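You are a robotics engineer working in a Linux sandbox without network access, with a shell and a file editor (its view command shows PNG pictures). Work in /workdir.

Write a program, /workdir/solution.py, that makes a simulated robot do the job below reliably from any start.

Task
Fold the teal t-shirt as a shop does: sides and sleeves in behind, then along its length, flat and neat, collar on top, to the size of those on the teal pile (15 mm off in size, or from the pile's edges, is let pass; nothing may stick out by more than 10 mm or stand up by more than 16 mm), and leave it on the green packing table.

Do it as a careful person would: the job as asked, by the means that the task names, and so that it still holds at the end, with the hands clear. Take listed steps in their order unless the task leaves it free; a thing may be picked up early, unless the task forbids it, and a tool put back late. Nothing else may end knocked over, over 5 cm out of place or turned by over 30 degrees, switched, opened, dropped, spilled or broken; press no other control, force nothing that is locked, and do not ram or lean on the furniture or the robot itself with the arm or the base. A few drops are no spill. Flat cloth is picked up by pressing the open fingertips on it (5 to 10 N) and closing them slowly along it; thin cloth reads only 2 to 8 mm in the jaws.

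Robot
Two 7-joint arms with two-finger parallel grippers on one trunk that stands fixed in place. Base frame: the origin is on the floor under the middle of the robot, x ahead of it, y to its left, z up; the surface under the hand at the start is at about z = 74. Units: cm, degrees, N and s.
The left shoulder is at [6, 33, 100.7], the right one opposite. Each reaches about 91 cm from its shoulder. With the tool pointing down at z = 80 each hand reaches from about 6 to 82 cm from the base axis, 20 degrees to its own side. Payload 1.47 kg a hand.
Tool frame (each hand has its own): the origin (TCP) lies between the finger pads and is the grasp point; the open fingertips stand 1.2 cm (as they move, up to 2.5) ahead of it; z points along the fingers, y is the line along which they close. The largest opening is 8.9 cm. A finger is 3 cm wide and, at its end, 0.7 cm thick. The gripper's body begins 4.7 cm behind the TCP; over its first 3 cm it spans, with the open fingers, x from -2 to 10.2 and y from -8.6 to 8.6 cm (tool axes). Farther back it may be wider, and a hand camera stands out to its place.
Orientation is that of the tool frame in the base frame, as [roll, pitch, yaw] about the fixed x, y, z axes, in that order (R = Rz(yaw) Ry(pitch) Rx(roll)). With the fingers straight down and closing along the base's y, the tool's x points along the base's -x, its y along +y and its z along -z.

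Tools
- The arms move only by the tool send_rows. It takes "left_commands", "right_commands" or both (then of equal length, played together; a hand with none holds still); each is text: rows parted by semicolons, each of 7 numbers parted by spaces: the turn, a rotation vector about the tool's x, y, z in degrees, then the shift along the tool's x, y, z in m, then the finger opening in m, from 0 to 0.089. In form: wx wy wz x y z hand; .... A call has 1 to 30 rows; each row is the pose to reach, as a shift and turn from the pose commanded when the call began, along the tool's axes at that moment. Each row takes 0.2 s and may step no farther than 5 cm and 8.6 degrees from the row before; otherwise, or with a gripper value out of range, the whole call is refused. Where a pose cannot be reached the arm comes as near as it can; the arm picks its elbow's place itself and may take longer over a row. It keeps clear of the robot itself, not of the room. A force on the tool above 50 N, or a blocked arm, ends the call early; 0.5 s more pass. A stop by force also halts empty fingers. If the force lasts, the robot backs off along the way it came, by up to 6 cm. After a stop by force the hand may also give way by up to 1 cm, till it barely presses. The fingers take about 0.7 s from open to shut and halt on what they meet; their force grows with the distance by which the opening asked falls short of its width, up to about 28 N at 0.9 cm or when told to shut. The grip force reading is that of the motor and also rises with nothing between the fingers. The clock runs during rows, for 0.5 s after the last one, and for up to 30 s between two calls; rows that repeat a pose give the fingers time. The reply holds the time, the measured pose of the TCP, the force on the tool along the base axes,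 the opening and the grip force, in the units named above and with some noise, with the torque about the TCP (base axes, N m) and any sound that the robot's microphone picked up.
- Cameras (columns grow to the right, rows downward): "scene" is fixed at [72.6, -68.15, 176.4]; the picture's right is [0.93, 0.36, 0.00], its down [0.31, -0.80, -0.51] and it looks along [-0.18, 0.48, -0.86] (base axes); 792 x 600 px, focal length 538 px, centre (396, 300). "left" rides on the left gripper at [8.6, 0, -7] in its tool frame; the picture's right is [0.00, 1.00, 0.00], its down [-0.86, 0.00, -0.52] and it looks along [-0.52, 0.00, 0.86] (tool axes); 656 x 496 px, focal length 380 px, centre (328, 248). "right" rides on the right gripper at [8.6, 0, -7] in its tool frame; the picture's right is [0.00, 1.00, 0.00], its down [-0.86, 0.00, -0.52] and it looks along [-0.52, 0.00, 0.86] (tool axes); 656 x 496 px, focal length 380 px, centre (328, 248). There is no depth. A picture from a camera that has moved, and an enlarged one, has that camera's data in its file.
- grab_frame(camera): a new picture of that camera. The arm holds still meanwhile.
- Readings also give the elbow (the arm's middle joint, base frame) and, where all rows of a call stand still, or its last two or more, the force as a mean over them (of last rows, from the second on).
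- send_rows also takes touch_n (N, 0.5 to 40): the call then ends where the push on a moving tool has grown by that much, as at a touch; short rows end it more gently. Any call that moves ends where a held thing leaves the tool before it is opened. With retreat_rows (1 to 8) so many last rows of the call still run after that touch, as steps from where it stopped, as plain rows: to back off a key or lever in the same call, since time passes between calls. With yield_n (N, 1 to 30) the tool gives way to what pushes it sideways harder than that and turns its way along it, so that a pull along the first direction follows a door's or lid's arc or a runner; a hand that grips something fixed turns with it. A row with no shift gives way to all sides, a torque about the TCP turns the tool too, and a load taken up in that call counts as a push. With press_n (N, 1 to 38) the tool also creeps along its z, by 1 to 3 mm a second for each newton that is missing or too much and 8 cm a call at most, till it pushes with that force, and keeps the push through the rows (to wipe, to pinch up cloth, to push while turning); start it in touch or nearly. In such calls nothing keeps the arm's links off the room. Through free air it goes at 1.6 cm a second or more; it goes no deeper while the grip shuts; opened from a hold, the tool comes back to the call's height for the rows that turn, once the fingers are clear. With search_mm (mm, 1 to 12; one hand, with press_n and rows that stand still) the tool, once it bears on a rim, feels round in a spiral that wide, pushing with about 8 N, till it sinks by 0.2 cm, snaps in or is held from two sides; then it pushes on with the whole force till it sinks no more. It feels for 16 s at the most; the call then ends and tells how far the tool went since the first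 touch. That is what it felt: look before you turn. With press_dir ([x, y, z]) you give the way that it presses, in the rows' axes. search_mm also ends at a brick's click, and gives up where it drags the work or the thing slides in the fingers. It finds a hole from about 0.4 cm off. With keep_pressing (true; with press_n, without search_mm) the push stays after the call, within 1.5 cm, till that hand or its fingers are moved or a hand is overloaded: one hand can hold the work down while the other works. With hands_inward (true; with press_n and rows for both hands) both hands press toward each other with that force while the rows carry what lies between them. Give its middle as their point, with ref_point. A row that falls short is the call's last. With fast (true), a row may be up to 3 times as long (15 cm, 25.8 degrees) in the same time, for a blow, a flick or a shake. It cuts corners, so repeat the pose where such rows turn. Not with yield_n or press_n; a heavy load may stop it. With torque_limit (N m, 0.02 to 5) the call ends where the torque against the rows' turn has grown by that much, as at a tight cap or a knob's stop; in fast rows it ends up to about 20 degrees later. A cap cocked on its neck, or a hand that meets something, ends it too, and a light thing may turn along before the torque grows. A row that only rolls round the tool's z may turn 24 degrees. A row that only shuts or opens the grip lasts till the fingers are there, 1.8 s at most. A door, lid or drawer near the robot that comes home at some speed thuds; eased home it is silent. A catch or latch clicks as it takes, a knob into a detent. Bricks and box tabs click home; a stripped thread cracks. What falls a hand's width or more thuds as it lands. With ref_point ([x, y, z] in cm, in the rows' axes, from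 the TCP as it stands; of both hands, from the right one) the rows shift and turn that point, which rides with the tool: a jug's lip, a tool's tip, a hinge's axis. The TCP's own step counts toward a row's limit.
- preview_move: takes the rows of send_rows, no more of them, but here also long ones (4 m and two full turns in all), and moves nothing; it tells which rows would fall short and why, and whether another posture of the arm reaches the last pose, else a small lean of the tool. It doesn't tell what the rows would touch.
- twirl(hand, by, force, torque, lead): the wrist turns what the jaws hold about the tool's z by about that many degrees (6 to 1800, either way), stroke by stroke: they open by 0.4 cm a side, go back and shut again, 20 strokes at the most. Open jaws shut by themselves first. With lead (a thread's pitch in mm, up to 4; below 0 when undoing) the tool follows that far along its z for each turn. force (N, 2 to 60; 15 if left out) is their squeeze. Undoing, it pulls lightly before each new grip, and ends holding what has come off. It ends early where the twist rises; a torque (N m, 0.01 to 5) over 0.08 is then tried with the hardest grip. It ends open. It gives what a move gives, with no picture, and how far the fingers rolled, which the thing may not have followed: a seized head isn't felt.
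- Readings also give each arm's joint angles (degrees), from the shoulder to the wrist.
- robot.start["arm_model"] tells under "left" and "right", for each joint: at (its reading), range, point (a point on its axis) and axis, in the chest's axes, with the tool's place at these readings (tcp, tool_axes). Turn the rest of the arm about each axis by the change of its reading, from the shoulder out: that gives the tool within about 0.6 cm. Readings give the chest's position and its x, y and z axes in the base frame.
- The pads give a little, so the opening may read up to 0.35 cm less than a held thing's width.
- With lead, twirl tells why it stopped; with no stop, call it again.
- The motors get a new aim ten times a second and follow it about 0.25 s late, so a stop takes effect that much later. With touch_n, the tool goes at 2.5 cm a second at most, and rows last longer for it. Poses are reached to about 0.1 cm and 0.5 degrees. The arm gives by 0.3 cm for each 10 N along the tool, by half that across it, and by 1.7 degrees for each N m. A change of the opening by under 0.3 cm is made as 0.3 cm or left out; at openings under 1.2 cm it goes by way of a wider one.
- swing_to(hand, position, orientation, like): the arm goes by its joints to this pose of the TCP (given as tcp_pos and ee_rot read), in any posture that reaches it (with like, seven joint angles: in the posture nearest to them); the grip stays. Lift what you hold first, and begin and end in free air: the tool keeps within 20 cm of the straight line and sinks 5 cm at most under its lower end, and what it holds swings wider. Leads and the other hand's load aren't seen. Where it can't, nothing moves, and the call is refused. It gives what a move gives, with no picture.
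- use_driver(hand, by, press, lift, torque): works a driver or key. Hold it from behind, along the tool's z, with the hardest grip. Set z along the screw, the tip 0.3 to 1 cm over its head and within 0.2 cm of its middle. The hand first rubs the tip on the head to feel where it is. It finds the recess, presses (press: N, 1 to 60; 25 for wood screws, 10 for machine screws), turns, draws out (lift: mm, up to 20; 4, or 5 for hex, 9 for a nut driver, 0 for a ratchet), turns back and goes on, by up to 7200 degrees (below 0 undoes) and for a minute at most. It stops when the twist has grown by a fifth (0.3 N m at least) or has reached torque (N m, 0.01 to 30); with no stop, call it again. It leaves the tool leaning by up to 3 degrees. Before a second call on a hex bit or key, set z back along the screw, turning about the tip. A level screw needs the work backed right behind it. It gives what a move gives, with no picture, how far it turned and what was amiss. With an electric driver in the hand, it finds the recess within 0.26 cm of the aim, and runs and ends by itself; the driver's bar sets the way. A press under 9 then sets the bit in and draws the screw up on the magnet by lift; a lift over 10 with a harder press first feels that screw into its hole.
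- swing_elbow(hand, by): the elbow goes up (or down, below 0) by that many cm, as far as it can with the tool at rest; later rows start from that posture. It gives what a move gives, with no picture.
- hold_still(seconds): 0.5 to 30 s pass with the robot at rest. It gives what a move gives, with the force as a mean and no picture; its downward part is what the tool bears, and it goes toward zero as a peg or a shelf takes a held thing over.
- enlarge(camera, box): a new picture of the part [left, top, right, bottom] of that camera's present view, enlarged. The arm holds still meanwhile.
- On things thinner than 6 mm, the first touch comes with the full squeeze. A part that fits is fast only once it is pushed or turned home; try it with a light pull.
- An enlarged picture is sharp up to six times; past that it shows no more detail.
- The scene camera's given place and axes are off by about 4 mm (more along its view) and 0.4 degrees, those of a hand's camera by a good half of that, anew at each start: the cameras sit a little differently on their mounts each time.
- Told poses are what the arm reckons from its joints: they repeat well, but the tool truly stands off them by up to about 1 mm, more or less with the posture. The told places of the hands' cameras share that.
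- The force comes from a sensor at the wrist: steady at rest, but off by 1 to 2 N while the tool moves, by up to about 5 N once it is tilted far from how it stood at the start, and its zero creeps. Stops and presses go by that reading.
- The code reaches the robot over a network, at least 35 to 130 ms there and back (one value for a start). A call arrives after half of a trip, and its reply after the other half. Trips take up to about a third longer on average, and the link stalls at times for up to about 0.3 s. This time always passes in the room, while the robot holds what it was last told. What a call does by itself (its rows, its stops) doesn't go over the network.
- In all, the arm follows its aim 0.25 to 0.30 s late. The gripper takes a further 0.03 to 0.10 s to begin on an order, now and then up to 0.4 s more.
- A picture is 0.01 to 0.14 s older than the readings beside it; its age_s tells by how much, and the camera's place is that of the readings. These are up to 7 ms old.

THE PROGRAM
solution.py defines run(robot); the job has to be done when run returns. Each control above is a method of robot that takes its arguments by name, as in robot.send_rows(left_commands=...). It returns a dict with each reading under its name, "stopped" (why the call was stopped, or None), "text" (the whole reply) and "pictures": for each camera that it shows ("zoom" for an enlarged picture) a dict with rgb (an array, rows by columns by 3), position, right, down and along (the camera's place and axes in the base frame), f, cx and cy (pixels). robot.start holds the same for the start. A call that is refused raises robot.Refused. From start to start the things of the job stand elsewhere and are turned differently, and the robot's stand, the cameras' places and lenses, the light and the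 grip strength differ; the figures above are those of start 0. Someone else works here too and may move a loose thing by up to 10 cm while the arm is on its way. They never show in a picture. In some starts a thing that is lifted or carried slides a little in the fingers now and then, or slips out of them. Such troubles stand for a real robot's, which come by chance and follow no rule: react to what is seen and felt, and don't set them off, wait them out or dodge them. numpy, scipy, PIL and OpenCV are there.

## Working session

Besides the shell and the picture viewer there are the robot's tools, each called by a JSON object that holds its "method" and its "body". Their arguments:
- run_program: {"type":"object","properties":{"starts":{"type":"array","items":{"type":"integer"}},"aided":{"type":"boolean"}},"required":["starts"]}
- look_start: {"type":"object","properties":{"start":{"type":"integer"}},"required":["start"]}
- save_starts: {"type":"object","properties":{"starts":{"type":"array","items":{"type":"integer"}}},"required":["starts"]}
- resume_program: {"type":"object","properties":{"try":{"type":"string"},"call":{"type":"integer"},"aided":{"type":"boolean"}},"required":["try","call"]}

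Start 0 reads:
clock: 0.0
left_tcp_pos: [47.84, 36.03, 105.1]
left_ee_rot: [180.0, 0.1, 180.0]
left_wrist_force: [0.0, 0.0, 0.0]
left_torque: [0.0, 0.0, 0.0]
left_finger_gap: 8.88
left_gripper_force: 0.0
left_joint angles: [-52.6, -16.4, 42.4, 115.3, 11.3, 77.2, 166.1]
left_elbow: [5.99, 27.21, 129.89]
right_tcp_pos: [38.63, -6.4, 107.76]
right_ee_rot: [180.0, 0.0, -180.0]
right_wrist_force: [0.0, 0.0, 0.0]
right_torque: [0.0, 0.0, 0.0]
right_finger_gap: 8.88
right_gripper_force: 0.0
right_joint angles: [37.5, -11.2, 1.5, 110.7, 0.3, 80.5, -141.0]
right_elbow: [5.5, -33.21, 130.51]
chest position: [-0.01, 0.0, 100.7]
chest axes: [[1.0, 0.0, 0.0], [0.0, 1.0, 0.0], [0.0, 0.0, 1.0]]
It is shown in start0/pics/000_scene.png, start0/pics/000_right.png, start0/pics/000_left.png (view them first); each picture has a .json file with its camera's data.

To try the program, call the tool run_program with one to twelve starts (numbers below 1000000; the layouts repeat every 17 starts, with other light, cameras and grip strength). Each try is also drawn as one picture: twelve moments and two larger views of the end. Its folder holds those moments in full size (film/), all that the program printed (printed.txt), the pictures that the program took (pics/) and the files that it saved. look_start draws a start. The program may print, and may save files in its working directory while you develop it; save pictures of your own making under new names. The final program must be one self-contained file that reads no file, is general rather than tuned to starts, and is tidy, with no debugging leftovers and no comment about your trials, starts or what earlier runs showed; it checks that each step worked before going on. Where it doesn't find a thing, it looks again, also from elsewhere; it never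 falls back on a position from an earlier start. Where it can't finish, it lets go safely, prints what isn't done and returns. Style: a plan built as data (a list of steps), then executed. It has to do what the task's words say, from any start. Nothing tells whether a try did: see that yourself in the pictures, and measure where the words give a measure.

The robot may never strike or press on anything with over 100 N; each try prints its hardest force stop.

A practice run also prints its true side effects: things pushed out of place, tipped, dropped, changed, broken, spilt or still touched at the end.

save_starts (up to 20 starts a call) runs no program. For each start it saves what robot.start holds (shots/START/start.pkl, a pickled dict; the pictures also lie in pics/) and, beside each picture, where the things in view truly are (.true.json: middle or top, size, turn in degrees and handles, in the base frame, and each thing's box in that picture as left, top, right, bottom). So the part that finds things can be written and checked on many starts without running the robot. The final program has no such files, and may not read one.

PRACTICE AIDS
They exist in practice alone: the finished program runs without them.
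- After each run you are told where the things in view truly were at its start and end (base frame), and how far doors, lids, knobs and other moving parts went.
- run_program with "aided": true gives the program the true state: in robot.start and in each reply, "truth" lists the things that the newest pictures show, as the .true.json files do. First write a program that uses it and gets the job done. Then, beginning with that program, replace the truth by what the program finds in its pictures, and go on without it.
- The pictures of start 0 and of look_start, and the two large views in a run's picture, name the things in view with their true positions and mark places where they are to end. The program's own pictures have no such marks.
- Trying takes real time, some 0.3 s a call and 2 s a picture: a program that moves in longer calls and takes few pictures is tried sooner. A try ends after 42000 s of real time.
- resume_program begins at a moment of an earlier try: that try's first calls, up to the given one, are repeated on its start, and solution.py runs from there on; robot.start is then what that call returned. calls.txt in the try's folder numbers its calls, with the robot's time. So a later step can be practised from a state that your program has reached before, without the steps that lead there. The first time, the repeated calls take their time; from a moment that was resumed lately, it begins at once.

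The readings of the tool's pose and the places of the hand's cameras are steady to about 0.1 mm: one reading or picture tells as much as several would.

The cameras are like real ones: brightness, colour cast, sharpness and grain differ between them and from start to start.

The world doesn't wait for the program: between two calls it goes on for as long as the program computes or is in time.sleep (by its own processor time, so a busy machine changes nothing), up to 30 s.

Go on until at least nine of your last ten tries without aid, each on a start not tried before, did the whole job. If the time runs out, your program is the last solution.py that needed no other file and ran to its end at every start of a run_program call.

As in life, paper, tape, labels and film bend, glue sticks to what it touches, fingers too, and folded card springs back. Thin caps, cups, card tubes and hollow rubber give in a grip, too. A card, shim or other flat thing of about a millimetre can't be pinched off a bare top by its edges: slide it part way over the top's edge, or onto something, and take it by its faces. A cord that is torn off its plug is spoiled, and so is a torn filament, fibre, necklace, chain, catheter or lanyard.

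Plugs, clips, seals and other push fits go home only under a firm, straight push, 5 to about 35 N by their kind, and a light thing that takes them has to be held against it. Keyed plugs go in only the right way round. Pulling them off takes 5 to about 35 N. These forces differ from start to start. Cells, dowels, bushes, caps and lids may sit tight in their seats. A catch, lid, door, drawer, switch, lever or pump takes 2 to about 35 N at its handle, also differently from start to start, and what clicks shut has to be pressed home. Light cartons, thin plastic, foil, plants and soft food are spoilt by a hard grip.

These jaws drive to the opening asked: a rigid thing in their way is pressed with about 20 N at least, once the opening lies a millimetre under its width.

```bash
cd /workdir; ls -laR . | head -50; cat start0/pics/*.json; nproc; free -g; python3 -c "import numpy, scipy, cv2, PIL; print(numpy.__version__, scipy.__version__, cv2.__version__, PIL.__version__)"; python3 --version
```

```text
.:
total 16
drwxr-xr-x  4 agent agent 4096 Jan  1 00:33 .
drwxr-xr-x 22 root  root  4096 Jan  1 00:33 ..
drwxr-xr-x  2 agent agent 4096 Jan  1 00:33 pics
drwxr-xr-x  3 agent agent 4096 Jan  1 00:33 start0

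./pics:
total 8
drwxr-xr-x 2 agent agent 4096 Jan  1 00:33 .
drwxr-xr-x 4 agent agent 4096 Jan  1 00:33 ..

./start0:
total 12
drwxr-xr-x 3 agent agent 4096 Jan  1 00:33 .
drwxr-xr-x 4 agent agent 4096 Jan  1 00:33 ..
drwxr-xr-x 2 agent agent 4096 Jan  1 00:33 pics

./start0/pics:
total 1388
drwxr-xr-x 2 agent agent   4096 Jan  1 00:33 .
drwxr-xr-x 3 agent agent   4096 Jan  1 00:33 ..
-rw-r--r-- 1 agent agent    192 Jan  1  1970 000_left.json
-rw-r--r-- 1 agent agent 336876 Jan  1  1970 000_left.png
-rw-r--r-- 1 agent agent    193 Jan  1  1970 000_right.json
-rw-r--r-- 1 agent agent 416945 Jan  1  1970 000_right.png
-rw-r--r-- 1 agent agent    193 Jan  1  1970 000_scene.json
-rw-r--r-- 1 agent agent 642908 Jan  1  1970 000_scene.png
{"position": [39.15, 36.0, 112.19], "right": [0.0001, 1.0, 0.0007], "down": [0.8553, -0.0004, 0.5182], "along": [0.5182, 0.0006, -0.8553], "f": 380.0, "cx": 328.0, "cy": 248.0, "age_s": 0.047}{"position": [30.11, -6.46, 114.86], "right": [0.0007, 1.0, 0.0007], "down": [0.8553, -0.0009, 0.5181], "along": [0.5181, 0.0002, -0.8553], "f": 380.0, "cx": 328.0, "cy": 248.0, "age_s": 0.028}{"position": [72.6, -68.15, 176.4], "right": [0.9344, 0.3562, 0.0], "down": [0.306, -0.8028, -0.5117], "along": [-0.1823, 0.4782, -0.8591], "f": 538.3, "cx": 396.0, "cy": 300.0, "age_s": 0.096}2
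               total        used        free      shared  buff/cache   available
Mem:               3           0           3           0           0           3
Swap:              0           0           0
2.3.5 1.16.1 4.12.0 12.3.0
Python 3.13.15
```

View /workdir/start0/pics/000_scene.png

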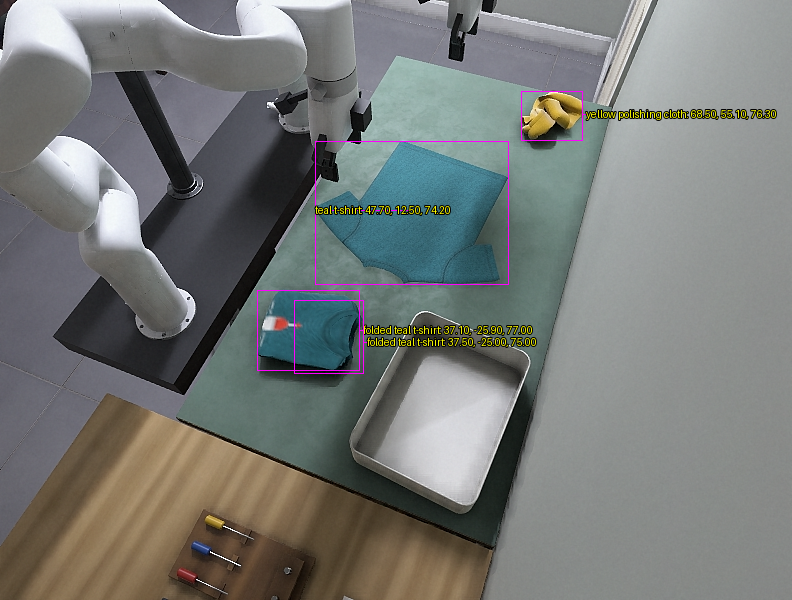

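View /workdir/start0/pics/000_right.png

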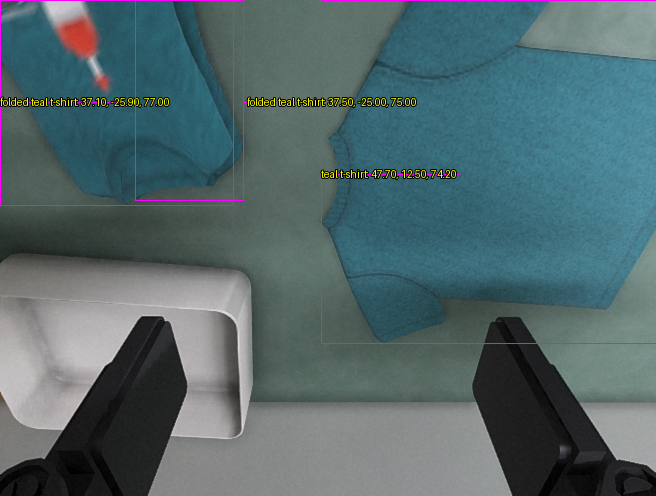

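View /workdir/start0/pics/000_left.png

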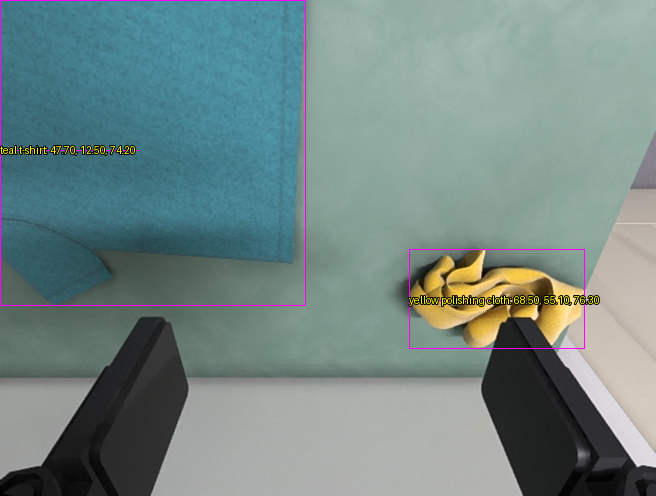

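{"method": "save_starts", "body": {"starts": [0,1,2,3,4,5,6,7,8,9,10,11,12,13,14,15,16]}}

```text
shots/0: start.pkl, pics/000_scene.true.json, pics/000_right.true.json, pics/000_left.true.json
shots/1: start.pkl, pics/000_scene.true.json, pics/000_right.true.json, pics/000_left.true.json
shots/2: start.pkl, pics/000_scene.true.json, pics/000_right.true.json, pics/000_left.true.json
shots/3: start.pkl, pics/000_scene.true.json, pics/000_right.true.json, pics/000_left.true.json
shots/4: start.pkl, pics/000_scene.true.json, pics/000_right.true.json, pics/000_left.true.json
shots/5: start.pkl, pics/000_scene.true.json, pics/000_right.true.json, pics/000_left.true.json
shots/6: start.pkl, pics/000_scene.true.json, pics/000_right.true.json, pics/000_left.true.json
shots/7: start.pkl, pics/000_scene.true.json, pics/000_right.true.json, pics/000_left.true.json
shots/8: start.pkl, pics/000_scene.true.json, pics/000_right.true.json, pics/000_left.true.json
shots/9: start.pkl, pics/000_scene.true.json, pics/000_right.true.json, pics/000_left.true.json
shots/10: start.pkl, pics/000_scene.true.json, pics/000_right.true.json, pics/000_left.true.json
shots/11: start.pkl, pics/000_scene.true.json, pics/000_right.true.json, pics/000_left.true.json
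shots/12: start.pkl, pics/000_scene.true.json, pics/000_right.true.json, pics/000_left.true.json
shots/13: start.pkl, pics/000_scene.true.json, pics/000_right.true.json, pics/000_left.true.json
shots/14: start.pkl, pics/000_scene.true.json, pics/000_right.true.json, pics/000_left.true.json
shots/15: start.pkl, pics/000_scene.true.json, pics/000_right.true.json, pics/000_left.true.json
shots/16: start.pkl, pics/000_scene.true.json, pics/000_right.true.json, pics/000_left.true.json
```

```bash
cd /workdir; ls shots/0 shots/0/pics; cat shots/0/pics/000_scene.true.json; echo; python3 -c "
import pickle,json
s=pickle.load(open('shots/0/start.pkl','rb'))
for k,v in s.items():
    if k=='pictures':
        for c,p in v.items(): print(c,{a:(b.shape if a=='rgb' else b) for a,b in p.items()})
    else: print(k,v)
for i in range(17):
    t=json.load(open(f'shots/{i}/pics/000_scene.true.json'))
    print(i)
    for o in (t if isinstance(t,list) else t.get('things',t)): print('   ',o)
"
python3 -c "
from PIL import Image
ims=[Image.open(f'/workdir/shots/{i}/pics/000_scene.png') for i in range(17)]
for k in range(3):
    W=Image.new('RGB',(792*3,600*2))
    for j,im in enumerate(ims[k*6:k*6+6]): W.paste(im,((j%3)*792,(j//3)*600))
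    W.save(f'/workdir/pics/m{k}.png')
"
```

```text
shots/0:
pics
start.pkl

shots/0/pics:
000_left.json
000_left.png
000_left.true.json
000_right.json
000_right.png
000_right.true.json
000_scene.json
000_scene.png
000_scene.true.json
{"time_s": 0.0, "things": [{"name": "green packing table", "top": [52.5, 8.0, 74.0], "size": [118.0, 62.5], "yaw": 90.0}, {"name": "teal t-shirt", "centre": [47.7, 12.5, 74.2], "corners": [[23.9, 4.4, 74.3], [69.8, 0.5, 74.3], [64.4, 31.7, 74.3], [34.4, 34.2, 74.2]], "top_z": 74.8, "own_corners": [[34.4, 34.2, 74.2], [64.4, 31.7, 74.3], [69.8, 0.5, 74.3], [23.9, 4.4, 74.3]], "lies_open": 1.0, "neck": [46.1, -5.4, 74.2], "box": [315, 141, 508, 284]}, {"name": "folded teal t-shirt", "centre": [37.1, -25.9, 77.0], "size": [18.0, 19.9, 2.0], "yaw": -77.0, "tilt": 0, "foot_top_z": [76.0, 78.1], "box": [257, 290, 359, 370]}, {"name": "folded teal t-shirt", "centre": [37.5, -25.0, 75.0], "size": [18.0, 19.9, 2.0], "yaw": -80.0, "tilt": 0, "foot_top_z": [73.7, 76.2], "box": [294, 300, 363, 373]}, {"name": "yellow polishing cloth", "centre": [68.5, 55.1, 76.3], "corners": [[63.1, 49.6, 74.5], [67.0, 45.3, 76.6], [77.2, 60.9, 74.4], [73.0, 68.9, 73.7]], "top_z": 80.4, "own_corners": [[65.3, 56.3, 74.7], [66.2, 48.7, 74.1], [70.3, 59.1, 78.3], [73.0, 68.9, 73.7]], "lies_open": 0.22, "box": [521, 91, 582, 140]}]}
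stopped None
text clock: 0.0
left_tcp_pos: [47.84, 36.03, 105.1]
left_ee_rot: [180.0, 0.1, 180.0]
left_wrist_force: [0.0, 0.0, 0.0]
left_torque: [0.0, 0.0, 0.0]
left_finger_gap: 8.88
left_gripper_force: 0.0
left_joint angles: [-52.6, -16.4, 42.4, 115.3, 11.3, 77.2, 166.1]
left_elbow: [5.99, 27.21, 129.89]
right_tcp_pos: [38.63, -6.4, 107.76]
right_ee_rot: [180.0, 0.0, -180.0]
right_wrist_force: [0.0, 0.0, 0.0]
right_torque: [0.0, 0.0, 0.0]
right_finger_gap: 8.88
right_gripper_force: 0.0
right_joint angles: [37.5, -11.2, 1.5, 110.7, 0.3, 80.5, -141.0]
right_elbow: [5.5, -33.21, 130.51]
chest position: [-0.01, 0.0, 100.7]
chest axes: [[1.0, 0.0, 0.0], [0.0, 1.0, 0.0], [0.0, 0.0, 1.0]]
clock 0.0
left_tcp_pos [47.84, 36.03, 105.1]
left_ee_rot [180.0, 0.1, 180.0]
left_wrist_force [0.0, 0.0, 0.0]
left_torque [0.0, 0.0, 0.0]
left_finger_gap 8.88
left_gripper_force 0.0
left_joint angles [-52.6, -16.4, 42.4, 115.3, 11.3, 77.2, 166.1]
left_elbow [5.99, 27.21, 129.89]
right_tcp_pos [38.63, -6.4, 107.76]
right_ee_rot [180.0, 0.0, -180.0]
right_wrist_force [0.0, 0.0, 0.0]
right_torque [0.0, 0.0, 0.0]
right_finger_gap 8.88
right_gripper_force 0.0
right_joint angles [37.5, -11.2, 1.5, 110.7, 0.3, 80.5, -141.0]
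right_elbow [5.5, -33.21, 130.51]
chest position [-0.01, 0.0, 100.7]
chest axes [[1.0, 0.0, 0.0], [0.0, 1.0, 0.0], [0.0, 0.0, 1.0]]
scene {'position': array([ 72.6 , -68.15, 176.4 ]), 'right': array([0.9344, 0.3562, 0.    ]), 'down': array([ 0.306 , -0.8028, -0.5117]), 'along': array([-0.1823,  0.4782, -0.8591]), 'f': 538.3, 'cx': 396.0, 'cy': 300.0, 'age_s': 0.096, 'rgb': (600, 792, 3)}
right {'position': array([ 30.11,  -6.46, 114.86]), 'right': array([7.e-04, 1.e+00, 7.e-04]), 'down': array([ 0.8553, -0.0009,  0.5181]), 'along': array([ 5.181e-01,  2.000e-04, -8.553e-01]), 'f': 380.0, 'cx': 328.0, 'cy': 248.0, 'age_s': 0.028, 'rgb': (496, 656, 3)}
left {'position': array([ 39.15,  36.  , 112.19]), 'right': array([1.e-04, 1.e+00, 7.e-04]), 'down': array([ 8.553e-01, -4.000e-04,  5.182e-01]), 'along': array([ 5.182e-01,  6.000e-04, -8.553e-01]), 'f': 380.0, 'cx': 328.0, 'cy': 248.0, 'age_s': 0.047, 'rgb': (496, 656, 3)}
arm_model {'left': {'at': [-52.63, -16.44, 42.42, 115.27, 11.29, 77.21, 166.09], 'range': [[-175.0, 175.0], [-116.0, 118.0], [-175.0, 175.0], [-3.0, 181.0], [-175.0, 175.0], [-95.0, 178.0], [-175.0, 175.0]], 'point': [[6.0, 33.0, 0.0], [6.0, 33.0, 0.0], [0.97, 26.41, 28.1], [6.04, 27.22, 29.2], [40.46, 34.19, 29.06], [40.46, 34.19, 29.06], [47.84, 36.02, 19.37]], 'axis': [[0.0, 0.0, -1.0], [-0.7948, 0.6069, 0.0], [0.1717, 0.2249, -0.9591], [-0.1941, 0.9622, 0.1909], [-0.9467, -0.2347, 0.2205], [-0.2407, 0.9706, -0.0002], [-0.0009, 0.0, 1.0]], 'slides': [False, False, False, False, False, False, False], 'tcp': [47.86, 36.02, 4.39], 'tool_axes': [[-1.0, -0.0003, -0.0009], [-0.0003, 1.0, 0.0], [0.0009, 0.0, -1.0]]}, 'right': {'at': [37.52, -11.23, 1.49, 110.73, 0.28, 80.47, -141.04], 'range': [[-175.0, 175.0], [-116.0, 118.0], [-175.0, 175.0], [-3.0, 181.0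], [-175.0, 175.0], [-95.0, 178.0], [-175.0, 175.0]], 'point': [[6.0, -33.0, 0.0], [6.0, -33.0, 0.0], [1.47, -36.47, 28.74], [5.47, -33.23, 29.76], [32.72, -11.17, 31.75], [32.72, -11.17, 31.75], [38.64, -6.39, 22.05]], 'axis': [[0.0, 0.0, 1.0], [-0.6091, 0.7931, 0.0], [-0.1544, -0.1186, 0.9809], [-0.6291, 0.7773, -0.0051], [0.7672, 0.6198, -0.1651], [-0.6285, 0.7778, -0.0003], [0.0005, 0.0, -1.0]], 'slides': [False, False, False, False, False, False, False], 'tcp': [38.65, -6.39, 7.07], 'tool_axes': [[-1.0, 0.0004, -0.0005], [0.0004, 1.0, 0.0], [0.0005, 0.0, -1.0]]}}
0
    {'name': 'green packing table', 'top': [52.5, 8.0, 74.0], 'size': [118.0, 62.5], 'yaw': 90.0}
    {'name': 'teal t-shirt', 'centre': [47.7, 12.5, 74.2], 'corners': [[23.9, 4.4, 74.3], [69.8, 0.5, 74.3], [64.4, 31.7, 74.3], [34.4, 34.2, 74.2]], 'top_z': 74.8, 'own_corners': [[34.4, 34.2, 74.2], [64.4, 31.7, 74.3], [69.8, 0.5, 74.3], [23.9, 4.4, 74.3]], 'lies_open': 1.0, 'neck': [46.1, -5.4, 74.2], 'box': [315, 141, 508, 284]}
    {'name': 'folded teal t-shirt', 'centre': [37.1, -25.9, 77.0], 'size': [18.0, 19.9, 2.0], 'yaw': -77.0, 'tilt': 0, 'foot_top_z': [76.0, 78.1], 'box': [257, 290, 359, 370]}
    {'name': 'folded teal t-shirt', 'centre': [37.5, -25.0, 75.0], 'size': [18.0, 19.9, 2.0], 'yaw': -80.0, 'tilt': 0, 'foot_top_z': [73.7, 76.2], 'box': [294, 300, 363, 373]}
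    {'name': 'yellow polishing cloth', 'centre': [68.5, 55.1, 76.3], 'corners': [[63.1, 49.6, 74.5], [67.0, 45.3, 76.6], [77.2, 60.9, 74.4], [73.0, 68.9, 73.7]], 'top_z': 80.4, 'own_corners': [[65.3, 56.3, 74.7], [66.2, 48.7, 74.1], [70.3, 59.1, 78.3], [73.0, 68.9, 73.7]], 'lies_open': 0.22, 'box': [521, 91, 582, 140]}
1
    {'name': 'green packing table', 'top': [52.5, 8.0, 74.0], 'size': [118.0, 62.5], 'yaw': 90.0}
    {'name': 'teal t-shirt', 'centre': [47.7, 13.5, 74.2], 'corners': [[24.3, 22.7, 74.3], [33.5, -7.6, 74.3], [63.5, -6.4, 74.2], [70.3, 24.5, 74.3]], 'top_z': 74.8, 'own_corners': [[63.5, -6.4, 74.2], [33.5, -7.6, 74.3], [24.3, 22.7, 74.3], [70.3, 24.5, 74.3]], 'lies_open': 1.0, 'neck': [47.0, 31.5, 74.2], 'box': [330, 164, 530, 286]}
    {'name': 'folded teal t-shirt', 'centre': [36.7, -23.6, 77.0], 'size': [18.0, 19.9, 2.0], 'yaw': -89.0, 'tilt': 0, 'foot_top_z': [76.0, 78.1], 'box': [252, 277, 369, 360]}
    {'name': 'folded teal t-shirt', 'centre': [37.3, -23.1, 75.0], 'size': [18.0, 19.9, 2.0], 'yaw': -91.0, 'tilt': 0, 'foot_top_z': [73.7, 76.2], 'box': [259, 298, 373, 365]}
    {'name': 'white laundry tub', 'centre': [63.9, -28.4, 78.2], 'size': [31.0, 24.0, 8.5], 'yaw': -85.0, 'tilt': 0, 'foot_top_z': [74.0, 82.5], 'box': [361, 277, 528, 470]}
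    {'name': 'yellow polishing cloth', 'centre': [68.5, 55.1, 76.3], 'corners': [[63.1, 49.6, 74.5], [67.0, 45.3, 76.6], [77.2, 60.9, 74.4], [73.0, 68.9, 73.7]], 'top_z': 80.4, 'own_corners': [[65.3, 56.3, 74.7], [66.2, 48.7, 74.1], [70.3, 59.1, 78.3], [73.0, 68.9, 73.7]], 'lies_open': 0.22, 'box': [513, 108, 573, 150]}
2
    {'name': 'green packing table', 'top': [52.4, 8.0, 74.0], 'size': [118.0, 62.5], 'yaw': 90.0}
    {'name': 'teal t-shirt', 'centre': [47.7, 12.6, 74.2], 'corners': [[31.3, 31.9, 74.2], [25.5, 0.8, 74.3], [71.4, 4.0, 74.3], [61.3, 34.0, 74.3]], 'top_z': 74.8, 'own_corners': [[31.3, 31.9, 74.2], [61.3, 34.0, 74.3], [71.4, 4.0, 74.3], [25.5, 0.8, 74.3]], 'lies_open': 1.0, 'neck': [49.0, -5.4, 74.2], 'box': [312, 154, 519, 284]}
    {'name': 'folded teal t-shirt', 'centre': [35.6, -23.6, 77.0], 'size': [18.0, 19.9, 2.0], 'yaw': -99.0, 'tilt': 0, 'foot_top_z': [76.0, 78.1], 'box': [251, 276, 364, 367]}
    {'name': 'folded teal t-shirt', 'centre': [36.0, -23.2, 75.0], 'size': [18.0, 19.9, 2.0], 'yaw': -102.0, 'tilt': 0, 'foot_top_z': [73.7, 76.2], 'box': [262, 305, 368, 372]}
    {'name': 'yellow polishing cloth', 'centre': [68.5, 55.1, 76.3], 'corners': [[63.1, 49.7, 74.5], [67.0, 45.3, 76.6], [77.2, 60.9, 74.4], [73.0, 69.0, 73.7]], 'top_z': 80.4, 'own_corners': [[65.3, 56.4, 74.7], [66.2, 48.8, 74.1], [70.3, 59.1, 78.3], [73.0, 69.0, 73.7]], 'lies_open': 0.22, 'box': [516, 98, 577, 143]}
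    {'name': 'white laundry tub', 'centre': [65.3, -27.5, 78.2], 'size': [31.0, 24.0, 8.5], 'yaw': -96.0, 'tilt': 0, 'foot_top_z': [74.0, 82.5], 'box': [358, 281, 541, 481]}
3
    {'name': 'green packing table', 'top': [57.4, 8.0, 74.0], 'size': [118.0, 62.5], 'yaw': 90.0}
    {'name': 'teal t-shirt', 'centre': [52.7, 13.5, 74.2], 'corners': [[36.5, -6.1, 74.3], [66.6, -7.9, 74.2], [76.3, 22.3, 74.3], [30.3, 25.0, 74.3]], 'top_z': 74.8, 'own_corners': [[66.6, -7.9, 74.2], [36.5, -6.1, 74.3], [30.3, 25.0, 74.3], [76.3, 22.3, 74.3]], 'lies_open': 1.0, 'neck': [53.8, 31.5, 74.2], 'box': [274, 173, 481, 305]}
    {'name': 'folded teal t-shirt', 'centre': [42.0, -23.2, 77.0], 'size': [18.0, 19.9, 2.0], 'yaw': -92.0, 'tilt': 0, 'foot_top_z': [76.0, 78.1], 'box': [249, 324, 364, 406]}
    {'name': 'folded teal t-shirt', 'centre': [42.5, -22.7, 75.0], 'size': [18.0, 19.9, 2.0], 'yaw': -95.0, 'tilt': 0, 'foot_top_z': [73.7, 76.2], 'box': [259, 333, 369, 411]}
    {'name': 'yellow polishing cloth', 'centre': [73.5, 55.2, 76.3], 'corners': [[68.1, 49.7, 74.5], [72.0, 45.3, 76.6], [82.2, 60.9, 74.4], [78.0, 69.0, 73.7]], 'top_z': 80.4, 'own_corners': [[70.3, 56.4, 74.7], [71.2, 48.8, 74.1], [75.3, 59.2, 78.3], [78.0, 69.0, 73.7]], 'lies_open': 0.22, 'box': [431, 91, 486, 138]}
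4
    {'name': 'green packing table', 'top': [52.4, 8.0, 74.0], 'size': [118.0, 62.5], 'yaw': 90.0}
    {'name': 'teal t-shirt', 'centre': [47.7, 12.6, 74.2], 'corners': [[24.4, 3.1, 74.3], [70.4, 1.7, 74.3], [63.3, 32.6, 74.3], [33.2, 33.5, 74.2]], 'top_z': 74.8, 'own_corners': [[33.2, 33.5, 74.2], [63.3, 32.6, 74.3], [70.4, 1.7, 74.3], [24.4, 3.1, 74.3]], 'lies_open': 1.0, 'neck': [47.1, -5.5, 74.2], 'box': [184, 166, 484, 357]}
    {'name': 'folded teal t-shirt', 'centre': [35.7, -23.9, 77.0], 'size': [18.0, 19.9, 2.0], 'yaw': -91.0, 'tilt': 0, 'foot_top_z': [76.0, 78.1], 'box': [320, 71, 372, 124]}
    {'name': 'folded teal t-shirt', 'centre': [36.2, -23.4, 75.0], 'size': [18.0, 19.9, 2.0], 'yaw': -94.0, 'tilt': 0, 'foot_top_z': [73.7, 76.2], 'box': [319, 92, 345, 139]}
    {'name': 'yellow polishing cloth', 'centre': [68.5, 55.1, 76.3], 'corners': [[63.1, 49.7, 74.5], [67.0, 45.3, 76.6], [77.2, 60.9, 74.4], [73.0, 69.0, 73.7]], 'top_z': 80.4, 'own_corners': [[65.3, 56.4, 74.7], [66.2, 48.8, 74.1], [70.3, 59.1, 78.3], [73.0, 69.0, 73.7]], 'lies_open': 0.22, 'box': [143, 422, 282, 600]}
    {'name': 'white laundry tub', 'centre': [66.5, -27.5, 78.2], 'size': [31.0, 24.0, 8.5], 'yaw': -76.0, 'tilt': 0, 'foot_top_z': [74.0, 82.5], 'box': [111, 28, 294, 177]}
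5
    {'name': 'green packing table', 'top': [52.4, 8.0, 74.0], 'size': [118.0, 62.5], 'yaw': 90.0}
    {'name': 'teal t-shirt', 'centre': [47.7, 13.5, 74.2], 'corners': [[31.5, -6.1, 74.3], [61.5, -7.9, 74.2], [71.3, 22.2, 74.3], [25.3, 25.0, 74.3]], 'top_z': 74.8, 'own_corners': [[61.5, -7.9, 74.2], [31.5, -6.1, 74.3], [25.3, 25.0, 74.3], [71.3, 22.2, 74.3]], 'lies_open': 1.0, 'neck': [48.8, 31.5, 74.2], 'box': [247, 141, 432, 340]}
    {'name': 'folded teal t-shirt', 'centre': [36.9, -24.3, 77.0], 'size': [18.0, 19.9, 2.0], 'yaw': -83.0, 'tilt': 0, 'foot_top_z': [76.0, 78.1], 'box': [585, 133, 660, 200]}
    {'name': 'folded teal t-shirt', 'centre': [37.4, -23.4, 75.0], 'size': [18.0, 19.9, 2.0], 'yaw': -85.0, 'tilt': 0, 'foot_top_z': [73.7, 76.2], 'box': [579, 170, 653, 210]}
    {'name': 'yellow polishing cloth', 'centre': [68.5, 55.1, 76.3], 'corners': [[63.1, 49.7, 74.5], [67.0, 45.3, 76.6], [77.2, 60.9, 74.4], [73.0, 69.0, 73.7]], 'top_z': 80.4, 'own_corners': [[65.3, 56.4, 74.7], [66.2, 48.8, 74.1], [70.3, 59.1, 78.3], [73.0, 69.0, 73.7]], 'lies_open': 0.22, 'box': [0, 218, 130, 298]}
    {'name': 'white laundry tub', 'centre': [66.3, -25.9, 78.2], 'size': [31.0, 24.0, 8.5], 'yaw': -84.0, 'tilt': 0, 'foot_top_z': [74.0, 82.5], 'box': [382, 31, 531, 136]}
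6
    {'name': 'green packing table', 'top': [52.4, 8.0, 74.0], 'size': [118.0, 62.5], 'yaw': 90.0}
    {'name': 'teal t-shirt', 'centre': [47.7, 13.5, 74.2], 'corners': [[24.2, 22.6, 74.3], [33.5, -7.6, 74.3], [63.6, -6.3, 74.2], [70.2, 24.6, 74.3]], 'top_z': 74.8, 'own_corners': [[63.6, -6.3, 74.2], [33.5, -7.6, 74.3], [24.2, 22.6, 74.3], [70.2, 24.6, 74.3]], 'lies_open': 1.0, 'neck': [46.9, 31.5, 74.2], 'box': [290, 184, 494, 300]}
    {'name': 'folded teal t-shirt', 'centre': [39.7, -23.3, 77.0], 'size': [18.0, 19.9, 2.0], 'yaw': -85.0, 'tilt': 0, 'foot_top_z': [76.0, 78.1], 'box': [262, 313, 377, 388]}
    {'name': 'folded teal t-shirt', 'centre': [40.3, -22.7, 75.0], 'size': [18.0, 19.9, 2.0], 'yaw': -88.0, 'tilt': 0, 'foot_top_z': [73.7, 76.2], 'box': [267, 325, 382, 394]}
7
    {'name': 'green packing table', 'top': [52.5, 8.0, 74.0], 'size': [118.0, 62.5], 'yaw': 90.0}
    {'name': 'teal t-shirt', 'centre': [47.7, 13.5, 74.2], 'corners': [[24.7, 23.8, 74.3], [32.5, -6.9, 74.3], [62.6, -7.1, 74.2], [70.8, 23.4, 74.3]], 'top_z': 74.8, 'own_corners': [[62.6, -7.1, 74.2], [32.5, -6.9, 74.3], [24.7, 23.8, 74.3], [70.8, 23.4, 74.3]], 'lies_open': 1.0, 'neck': [47.8, 31.5, 74.2], 'box': [274, 191, 470, 350]}
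    {'name': 'folded teal t-shirt', 'centre': [33.8, -23.4, 77.0], 'size': [18.0, 19.9, 2.0], 'yaw': -88.0, 'tilt': 0, 'foot_top_z': [76.0, 78.1], 'box': [444, 132, 511, 187]}
    {'name': 'folded teal t-shirt', 'centre': [34.4, -22.9, 75.0], 'size': [18.0, 19.9, 2.0], 'yaw': -90.0, 'tilt': 0, 'foot_top_z': [73.7, 76.2]}
    {'name': 'white laundry tub', 'centre': [71.0, -24.7, 78.2], 'size': [31.0, 24.0, 8.5], 'yaw': -90.0, 'tilt': 0, 'foot_top_z': [74.0, 82.5], 'box': [275, 66, 371, 186]}
8
    {'name': 'green packing table', 'top': [52.4, 8.0, 74.0], 'size': [118.0, 62.5], 'yaw': 90.0}
    {'name': 'teal t-shirt', 'centre': [47.7, 12.6, 74.2], 'corners': [[32.9, 33.2, 74.2], [24.5, 2.7, 74.3], [70.6, 2.1, 74.3], [63.0, 32.8, 74.3]], 'top_z': 74.8, 'own_corners': [[32.9, 33.2, 74.2], [63.0, 32.8, 74.3], [70.6, 2.1, 74.3], [24.5, 2.7, 74.3]], 'lies_open': 1.0, 'neck': [47.5, -5.5, 74.2], 'box': [234, 177, 473, 355]}
    {'name': 'folded teal t-shirt', 'centre': [36.7, -23.5, 77.0], 'size': [18.0, 19.9, 2.0], 'yaw': -104.0, 'tilt': 0, 'foot_top_z': [76.0, 78.1], 'box': [536, 143, 577, 187]}
    {'name': 'white laundry tub', 'centre': [65.0, -31.7, 78.2], 'size': [31.0, 24.0, 8.5], 'yaw': -87.0, 'tilt': 0, 'foot_top_z': [74.0, 82.5], 'box': [372, 17, 536, 120]}
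    {'name': 'yellow polishing cloth', 'centre': [68.5, 55.1, 76.3], 'corners': [[63.1, 49.7, 74.5], [67.0, 45.3, 76.6], [77.2, 60.9, 74.4], [73.0, 69.0, 73.7]], 'top_z': 80.4, 'own_corners': [[65.3, 56.4, 74.7], [66.2, 48.8, 74.1], [70.3, 59.1, 78.3], [73.0, 69.0, 73.7]], 'lies_open': 0.22, 'box': [44, 269, 168, 346]}
9
    {'name': 'green packing table', 'top': [57.5, 8.0, 74.0], 'size': [118.0, 62.5], 'yaw': 90.0}
    {'name': 'teal t-shirt', 'centre': [52.7, 12.5, 74.2], 'corners': [[28.8, 4.5, 74.3], [74.7, 0.3, 74.3], [69.5, 31.6, 74.3], [39.5, 34.3, 74.2]], 'top_z': 74.8, 'own_corners': [[39.5, 34.3, 74.2], [69.5, 31.6, 74.3], [74.7, 0.3, 74.3], [28.8, 4.5, 74.3]], 'lies_open': 1.0, 'neck': [51.0, -5.4, 74.2], 'box': [265, 176, 504, 338]}
    {'name': 'folded teal t-shirt', 'centre': [44.0, -23.9, 77.0], 'size': [18.0, 19.9, 2.0], 'yaw': -84.0, 'tilt': 0, 'foot_top_z': [76.0, 78.1], 'box': [395, 103, 429, 150]}
    {'name': 'folded teal t-shirt', 'centre': [44.6, -23.1, 75.0], 'size': [18.0, 19.9, 2.0], 'yaw': -87.0, 'tilt': 0, 'foot_top_z': [73.7, 76.2], 'box': [392, 119, 430, 159]}
10
    {'name': 'green packing table', 'top': [52.5, 8.0, 74.0], 'size': [118.0, 62.5], 'yaw': 90.0}
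    {'name': 'teal t-shirt', 'centre': [47.7, 13.5, 74.2], 'corners': [[23.9, 21.7, 74.3], [34.3, -8.2, 74.3], [64.4, -5.7, 74.2], [69.8, 25.5, 74.3]], 'top_z': 74.8, 'own_corners': [[64.4, -5.7, 74.2], [34.3, -8.2, 74.3], [23.9, 21.7, 74.3], [69.8, 25.5, 74.3]], 'lies_open': 1.0, 'neck': [46.2, 31.4, 74.2], 'box': [221, 157, 522, 313]}
    {'name': 'folded teal t-shirt', 'centre': [37.0, -26.3, 77.0], 'size': [18.0, 19.9, 2.0], 'yaw': -84.0, 'tilt': 0, 'foot_top_z': [76.0, 78.1], 'box': [393, 72, 491, 123]}
    {'name': 'folded teal t-shirt', 'centre': [37.6, -25.5, 75.0], 'size': [18.0, 19.9, 2.0], 'yaw': -86.0, 'tilt': 0, 'foot_top_z': [73.7, 76.2], 'box': [391, 93, 486, 133]}
    {'name': 'white laundry tub', 'centre': [67.2, -28.2, 78.2], 'size': [31.0, 24.0, 8.5], 'yaw': -82.0, 'tilt': 0, 'foot_top_z': [74.0, 82.5], 'box': [227, 26, 356, 141]}
11
    {'name': 'green packing table', 'top': [57.5, 3.0, 74.0], 'size': [118.0, 62.5], 'yaw': 90.0}
    {'name': 'teal t-shirt', 'centre': [52.7, 8.5, 74.2], 'corners': [[29.9, 19.1, 74.3], [37.2, -11.7, 74.3], [67.3, -12.4, 74.2], [76.0, 18.1, 74.3]], 'top_z': 74.8, 'own_corners': [[67.3, -12.4, 74.2], [37.2, -11.7, 74.3], [29.9, 19.1, 74.3], [76.0, 18.1, 74.3]], 'lies_open': 1.0, 'neck': [53.1, 26.5, 74.2], 'box': [293, 182, 492, 302]}
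    {'name': 'folded teal t-shirt', 'centre': [40.4, -28.4, 77.0], 'size': [18.0, 19.9, 2.0], 'yaw': -87.0, 'tilt': 0, 'foot_top_z': [76.0, 78.1], 'box': [224, 307, 342, 383]}
    {'name': 'folded teal t-shirt', 'centre': [41.0, -27.8, 75.0], 'size': [18.0, 19.9, 2.0], 'yaw': -89.0, 'tilt': 0, 'foot_top_z': [73.7, 76.2], 'box': [232, 318, 347, 389]}
    {'name': 'yellow polishing cloth', 'centre': [73.5, 50.1, 76.3], 'corners': [[68.1, 44.6, 74.5], [72.0, 40.3, 76.6], [82.2, 55.9, 74.4], [78.0, 63.9, 73.7]], 'top_z': 80.4, 'own_corners': [[70.3, 51.3, 74.7], [71.2, 43.7, 74.1], [75.3, 54.1, 78.3], [78.0, 63.9, 73.7]], 'lies_open': 0.22, 'box': [458, 117, 515, 158]}
12
    {'name': 'green packing table', 'top': [52.5, 8.0, 74.0], 'size': [118.0, 62.5], 'yaw': 90.0}
    {'name': 'teal t-shirt', 'centre': [47.7, 13.5, 74.2], 'corners': [[31.6, -6.2, 74.3], [61.7, -7.8, 74.2], [71.3, 22.4, 74.3], [25.3, 24.8, 74.3]], 'top_z': 74.8, 'own_corners': [[61.7, -7.8, 74.2], [31.6, -6.2, 74.3], [25.3, 24.8, 74.3], [71.3, 22.4, 74.3]], 'lies_open': 1.0, 'neck': [48.7, 31.5, 74.2], 'box': [279, 191, 493, 307]}
    {'name': 'folded teal t-shirt', 'centre': [38.5, -24.0, 77.0], 'size': [18.0, 19.9, 2.0], 'yaw': -80.0, 'tilt': 0, 'foot_top_z': [76.0, 78.1], 'box': [248, 319, 371, 400]}
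    {'name': 'folded teal t-shirt', 'centre': [38.9, -23.1, 75.0], 'size': [18.0, 19.9, 2.0], 'yaw': -82.0, 'tilt': 0, 'foot_top_z': [73.7, 76.2], 'box': [255, 337, 374, 404]}
    {'name': 'yellow polishing cloth', 'centre': [68.5, 55.1, 76.3], 'corners': [[63.1, 49.6, 74.5], [67.0, 45.3, 76.6], [77.2, 60.9, 74.4], [73.0, 68.9, 73.7]], 'top_z': 80.4, 'own_corners': [[65.3, 56.3, 74.7], [66.2, 48.7, 74.1], [70.3, 59.1, 78.3], [73.0, 68.9, 73.7]], 'lies_open': 0.22, 'box': [444, 123, 500, 164]}
13
    {'name': 'green packing table', 'top': [52.5, 8.0, 74.0], 'size': [118.0, 62.5], 'yaw': 90.0}
    {'name': 'teal t-shirt', 'centre': [47.7, 12.5, 74.2], 'corners': [[31.2, 31.9, 74.2], [25.5, 0.8, 74.3], [71.4, 4.1, 74.3], [61.3, 34.1, 74.3]], 'top_z': 74.8, 'own_corners': [[31.2, 31.9, 74.2], [61.3, 34.1, 74.3], [71.4, 4.1, 74.3], [25.5, 0.8, 74.3]], 'lies_open': 1.0, 'neck': [49.0, -5.4, 74.2], 'box': [240, 210, 482, 350]}
    {'name': 'folded teal t-shirt', 'centre': [34.6, -24.7, 77.0], 'size': [18.0, 19.9, 2.0], 'yaw': -88.0, 'tilt': 0, 'foot_top_z': [76.0, 78.1], 'box': [355, 135, 417, 179]}
    {'name': 'folded teal t-shirt', 'centre': [35.2, -24.2, 75.0], 'size': [18.0, 19.9, 2.0], 'yaw': -91.0, 'tilt': 0, 'foot_top_z': [73.7, 76.2], 'box': [354, 153, 419, 188]}
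    {'name': 'yellow polishing cloth', 'centre': [68.5, 55.1, 76.3], 'corners': [[63.1, 49.6, 74.5], [67.0, 45.3, 76.6], [77.2, 60.9, 74.4], [73.0, 68.9, 73.7]], 'top_z': 80.4, 'own_corners': [[65.3, 56.3, 74.7], [66.2, 48.7, 74.1], [70.3, 59.1, 78.3], [73.0, 68.9, 73.7]], 'lies_open': 0.22, 'box': [220, 385, 321, 534]}
    {'name': 'white laundry tub', 'centre': [65.2, -31.4, 78.2], 'size': [31.0, 24.0, 8.5], 'yaw': -83.0, 'tilt': 0, 'foot_top_z': [74.0, 82.5], 'box': [197, 97, 328, 205]}
14
    {'name': 'green packing table', 'top': [52.4, 8.0, 74.0], 'size': [118.0, 62.5], 'yaw': 90.0}
    {'name': 'teal t-shirt', 'centre': [47.7, 12.6, 74.2], 'corners': [[24.1, 3.8, 74.3], [70.1, 1.1, 74.3], [63.9, 32.1, 74.3], [33.8, 33.9, 74.2]], 'top_z': 74.8, 'own_corners': [[33.8, 33.9, 74.2], [63.9, 32.1, 74.3], [70.1, 1.1, 74.3], [24.1, 3.8, 74.3]], 'lies_open': 1.0, 'neck': [46.6, -5.4, 74.2], 'box': [227, 201, 481, 340]}
    {'name': 'folded teal t-shirt', 'centre': [33.9, -23.9, 77.0], 'size': [18.0, 19.9, 2.0], 'yaw': -87.0, 'tilt': 0, 'foot_top_z': [76.0, 78.1], 'box': [224, 368, 355, 470]}
    {'name': 'folded teal t-shirt', 'centre': [34.5, -23.4, 75.0], 'size': [18.0, 19.9, 2.0], 'yaw': -90.0, 'tilt': 0, 'foot_top_z': [73.7, 76.2], 'box': [237, 387, 358, 472]}
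    {'name': 'white laundry tub', 'centre': [69.0, -31.4, 78.2], 'size': [31.0, 24.0, 8.5], 'yaw': -95.0, 'tilt': 0, 'foot_top_z': [74.0, 82.5], 'box': [436, 324, 641, 534]}
15
    {'name': 'green packing table', 'top': [52.4, 8.0, 74.0], 'size': [118.0, 62.5], 'yaw': 90.0}
    {'name': 'teal t-shirt', 'centre': [47.7, 12.6, 74.2], 'corners': [[24.2, 3.6, 74.3], [70.2, 1.3, 74.3], [63.8, 32.2, 74.3], [33.7, 33.8, 74.2]], 'top_z': 74.8, 'own_corners': [[33.7, 33.8, 74.2], [63.8, 32.2, 74.3], [70.2, 1.3, 74.3], [24.2, 3.6, 74.3]], 'lies_open': 1.0, 'neck': [46.8, -5.4, 74.2], 'box': [117, 270, 398, 435]}
    {'name': 'folded teal t-shirt', 'centre': [32.9, -25.6, 77.0], 'size': [18.0, 19.9, 2.0], 'yaw': -88.0, 'tilt': 0, 'foot_top_z': [76.0, 78.1], 'box': [181, 463, 365, 600]}
    {'name': 'folded teal t-shirt', 'centre': [33.5, -25.1, 75.0], 'size': [18.0, 19.9, 2.0], 'yaw': -91.0, 'tilt': 0, 'foot_top_z': [73.7, 76.2], 'box': [208, 478, 366, 600]}
    {'name': 'white laundry tub', 'centre': [65.7, -27.4, 78.2], 'size': [31.0, 24.0, 8.5], 'yaw': -88.0, 'tilt': 0, 'foot_top_z': [74.0, 82.5], 'box': [361, 320, 633, 546]}
    {'name': 'yellow polishing cloth', 'centre': [68.5, 55.1, 76.3], 'corners': [[63.1, 49.7, 74.5], [67.0, 45.3, 76.6], [77.2, 60.9, 74.4], [73.0, 69.0, 73.7]], 'top_z': 80.4, 'own_corners': [[65.3, 56.4, 74.7], [66.2, 48.8, 74.1], [70.3, 59.1, 78.3], [73.0, 69.0, 73.7]], 'lies_open': 0.22, 'box': [217, 190, 241, 237]}
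16
    {'name': 'green packing table', 'top': [52.4, 8.0, 74.0], 'size': [118.0, 62.5], 'yaw': 90.0}
    {'name': 'teal t-shirt', 'centre': [47.7, 13.5, 74.2], 'corners': [[31.0, -5.7, 74.3], [61.0, -8.2, 74.2], [71.5, 21.7, 74.3], [25.6, 25.5, 74.3]], 'top_z': 74.8, 'own_corners': [[61.0, -8.2, 74.2], [31.0, -5.7, 74.3], [25.6, 25.5, 74.3], [71.5, 21.7, 74.3]], 'lies_open': 1.0, 'neck': [49.2, 31.4, 74.2], 'box': [326, 152, 533, 292]}
    {'name': 'yellow polishing cloth', 'centre': [68.5, 55.1, 76.3], 'corners': [[63.1, 49.7, 74.5], [67.0, 45.3, 76.6], [77.2, 60.9, 74.4], [73.0, 69.0, 73.7]], 'top_z': 80.4, 'own_corners': [[65.3, 56.4, 74.7], [66.2, 48.8, 74.1], [70.3, 59.1, 78.3], [73.0, 69.0, 73.7]], 'lies_open': 0.22, 'box': [514, 86, 575, 134]}
    {'name': 'folded teal t-shirt', 'centre': [37.2, -23.3, 77.0], 'size': [18.0, 19.9, 2.0], 'yaw': -94.0, 'tilt': 0, 'foot_top_z': [76.0, 78.1], 'box': [263, 279, 376, 370]}
    {'name': 'folded teal t-shirt', 'centre': [37.8, -22.8, 75.0], 'size': [18.0, 19.9, 2.0], 'yaw': -97.0, 'tilt': 0, 'foot_top_z': [73.7, 76.2], 'box': [273, 303, 380, 373]}
    {'name': 'white laundry tub', 'centre': [68.4, -26.9, 78.2], 'size': [31.0, 24.0, 8.5], 'yaw': -98.0, 'tilt': 0, 'foot_top_z': [74.0, 82.5], 'box': [382, 280, 564, 482]}
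```

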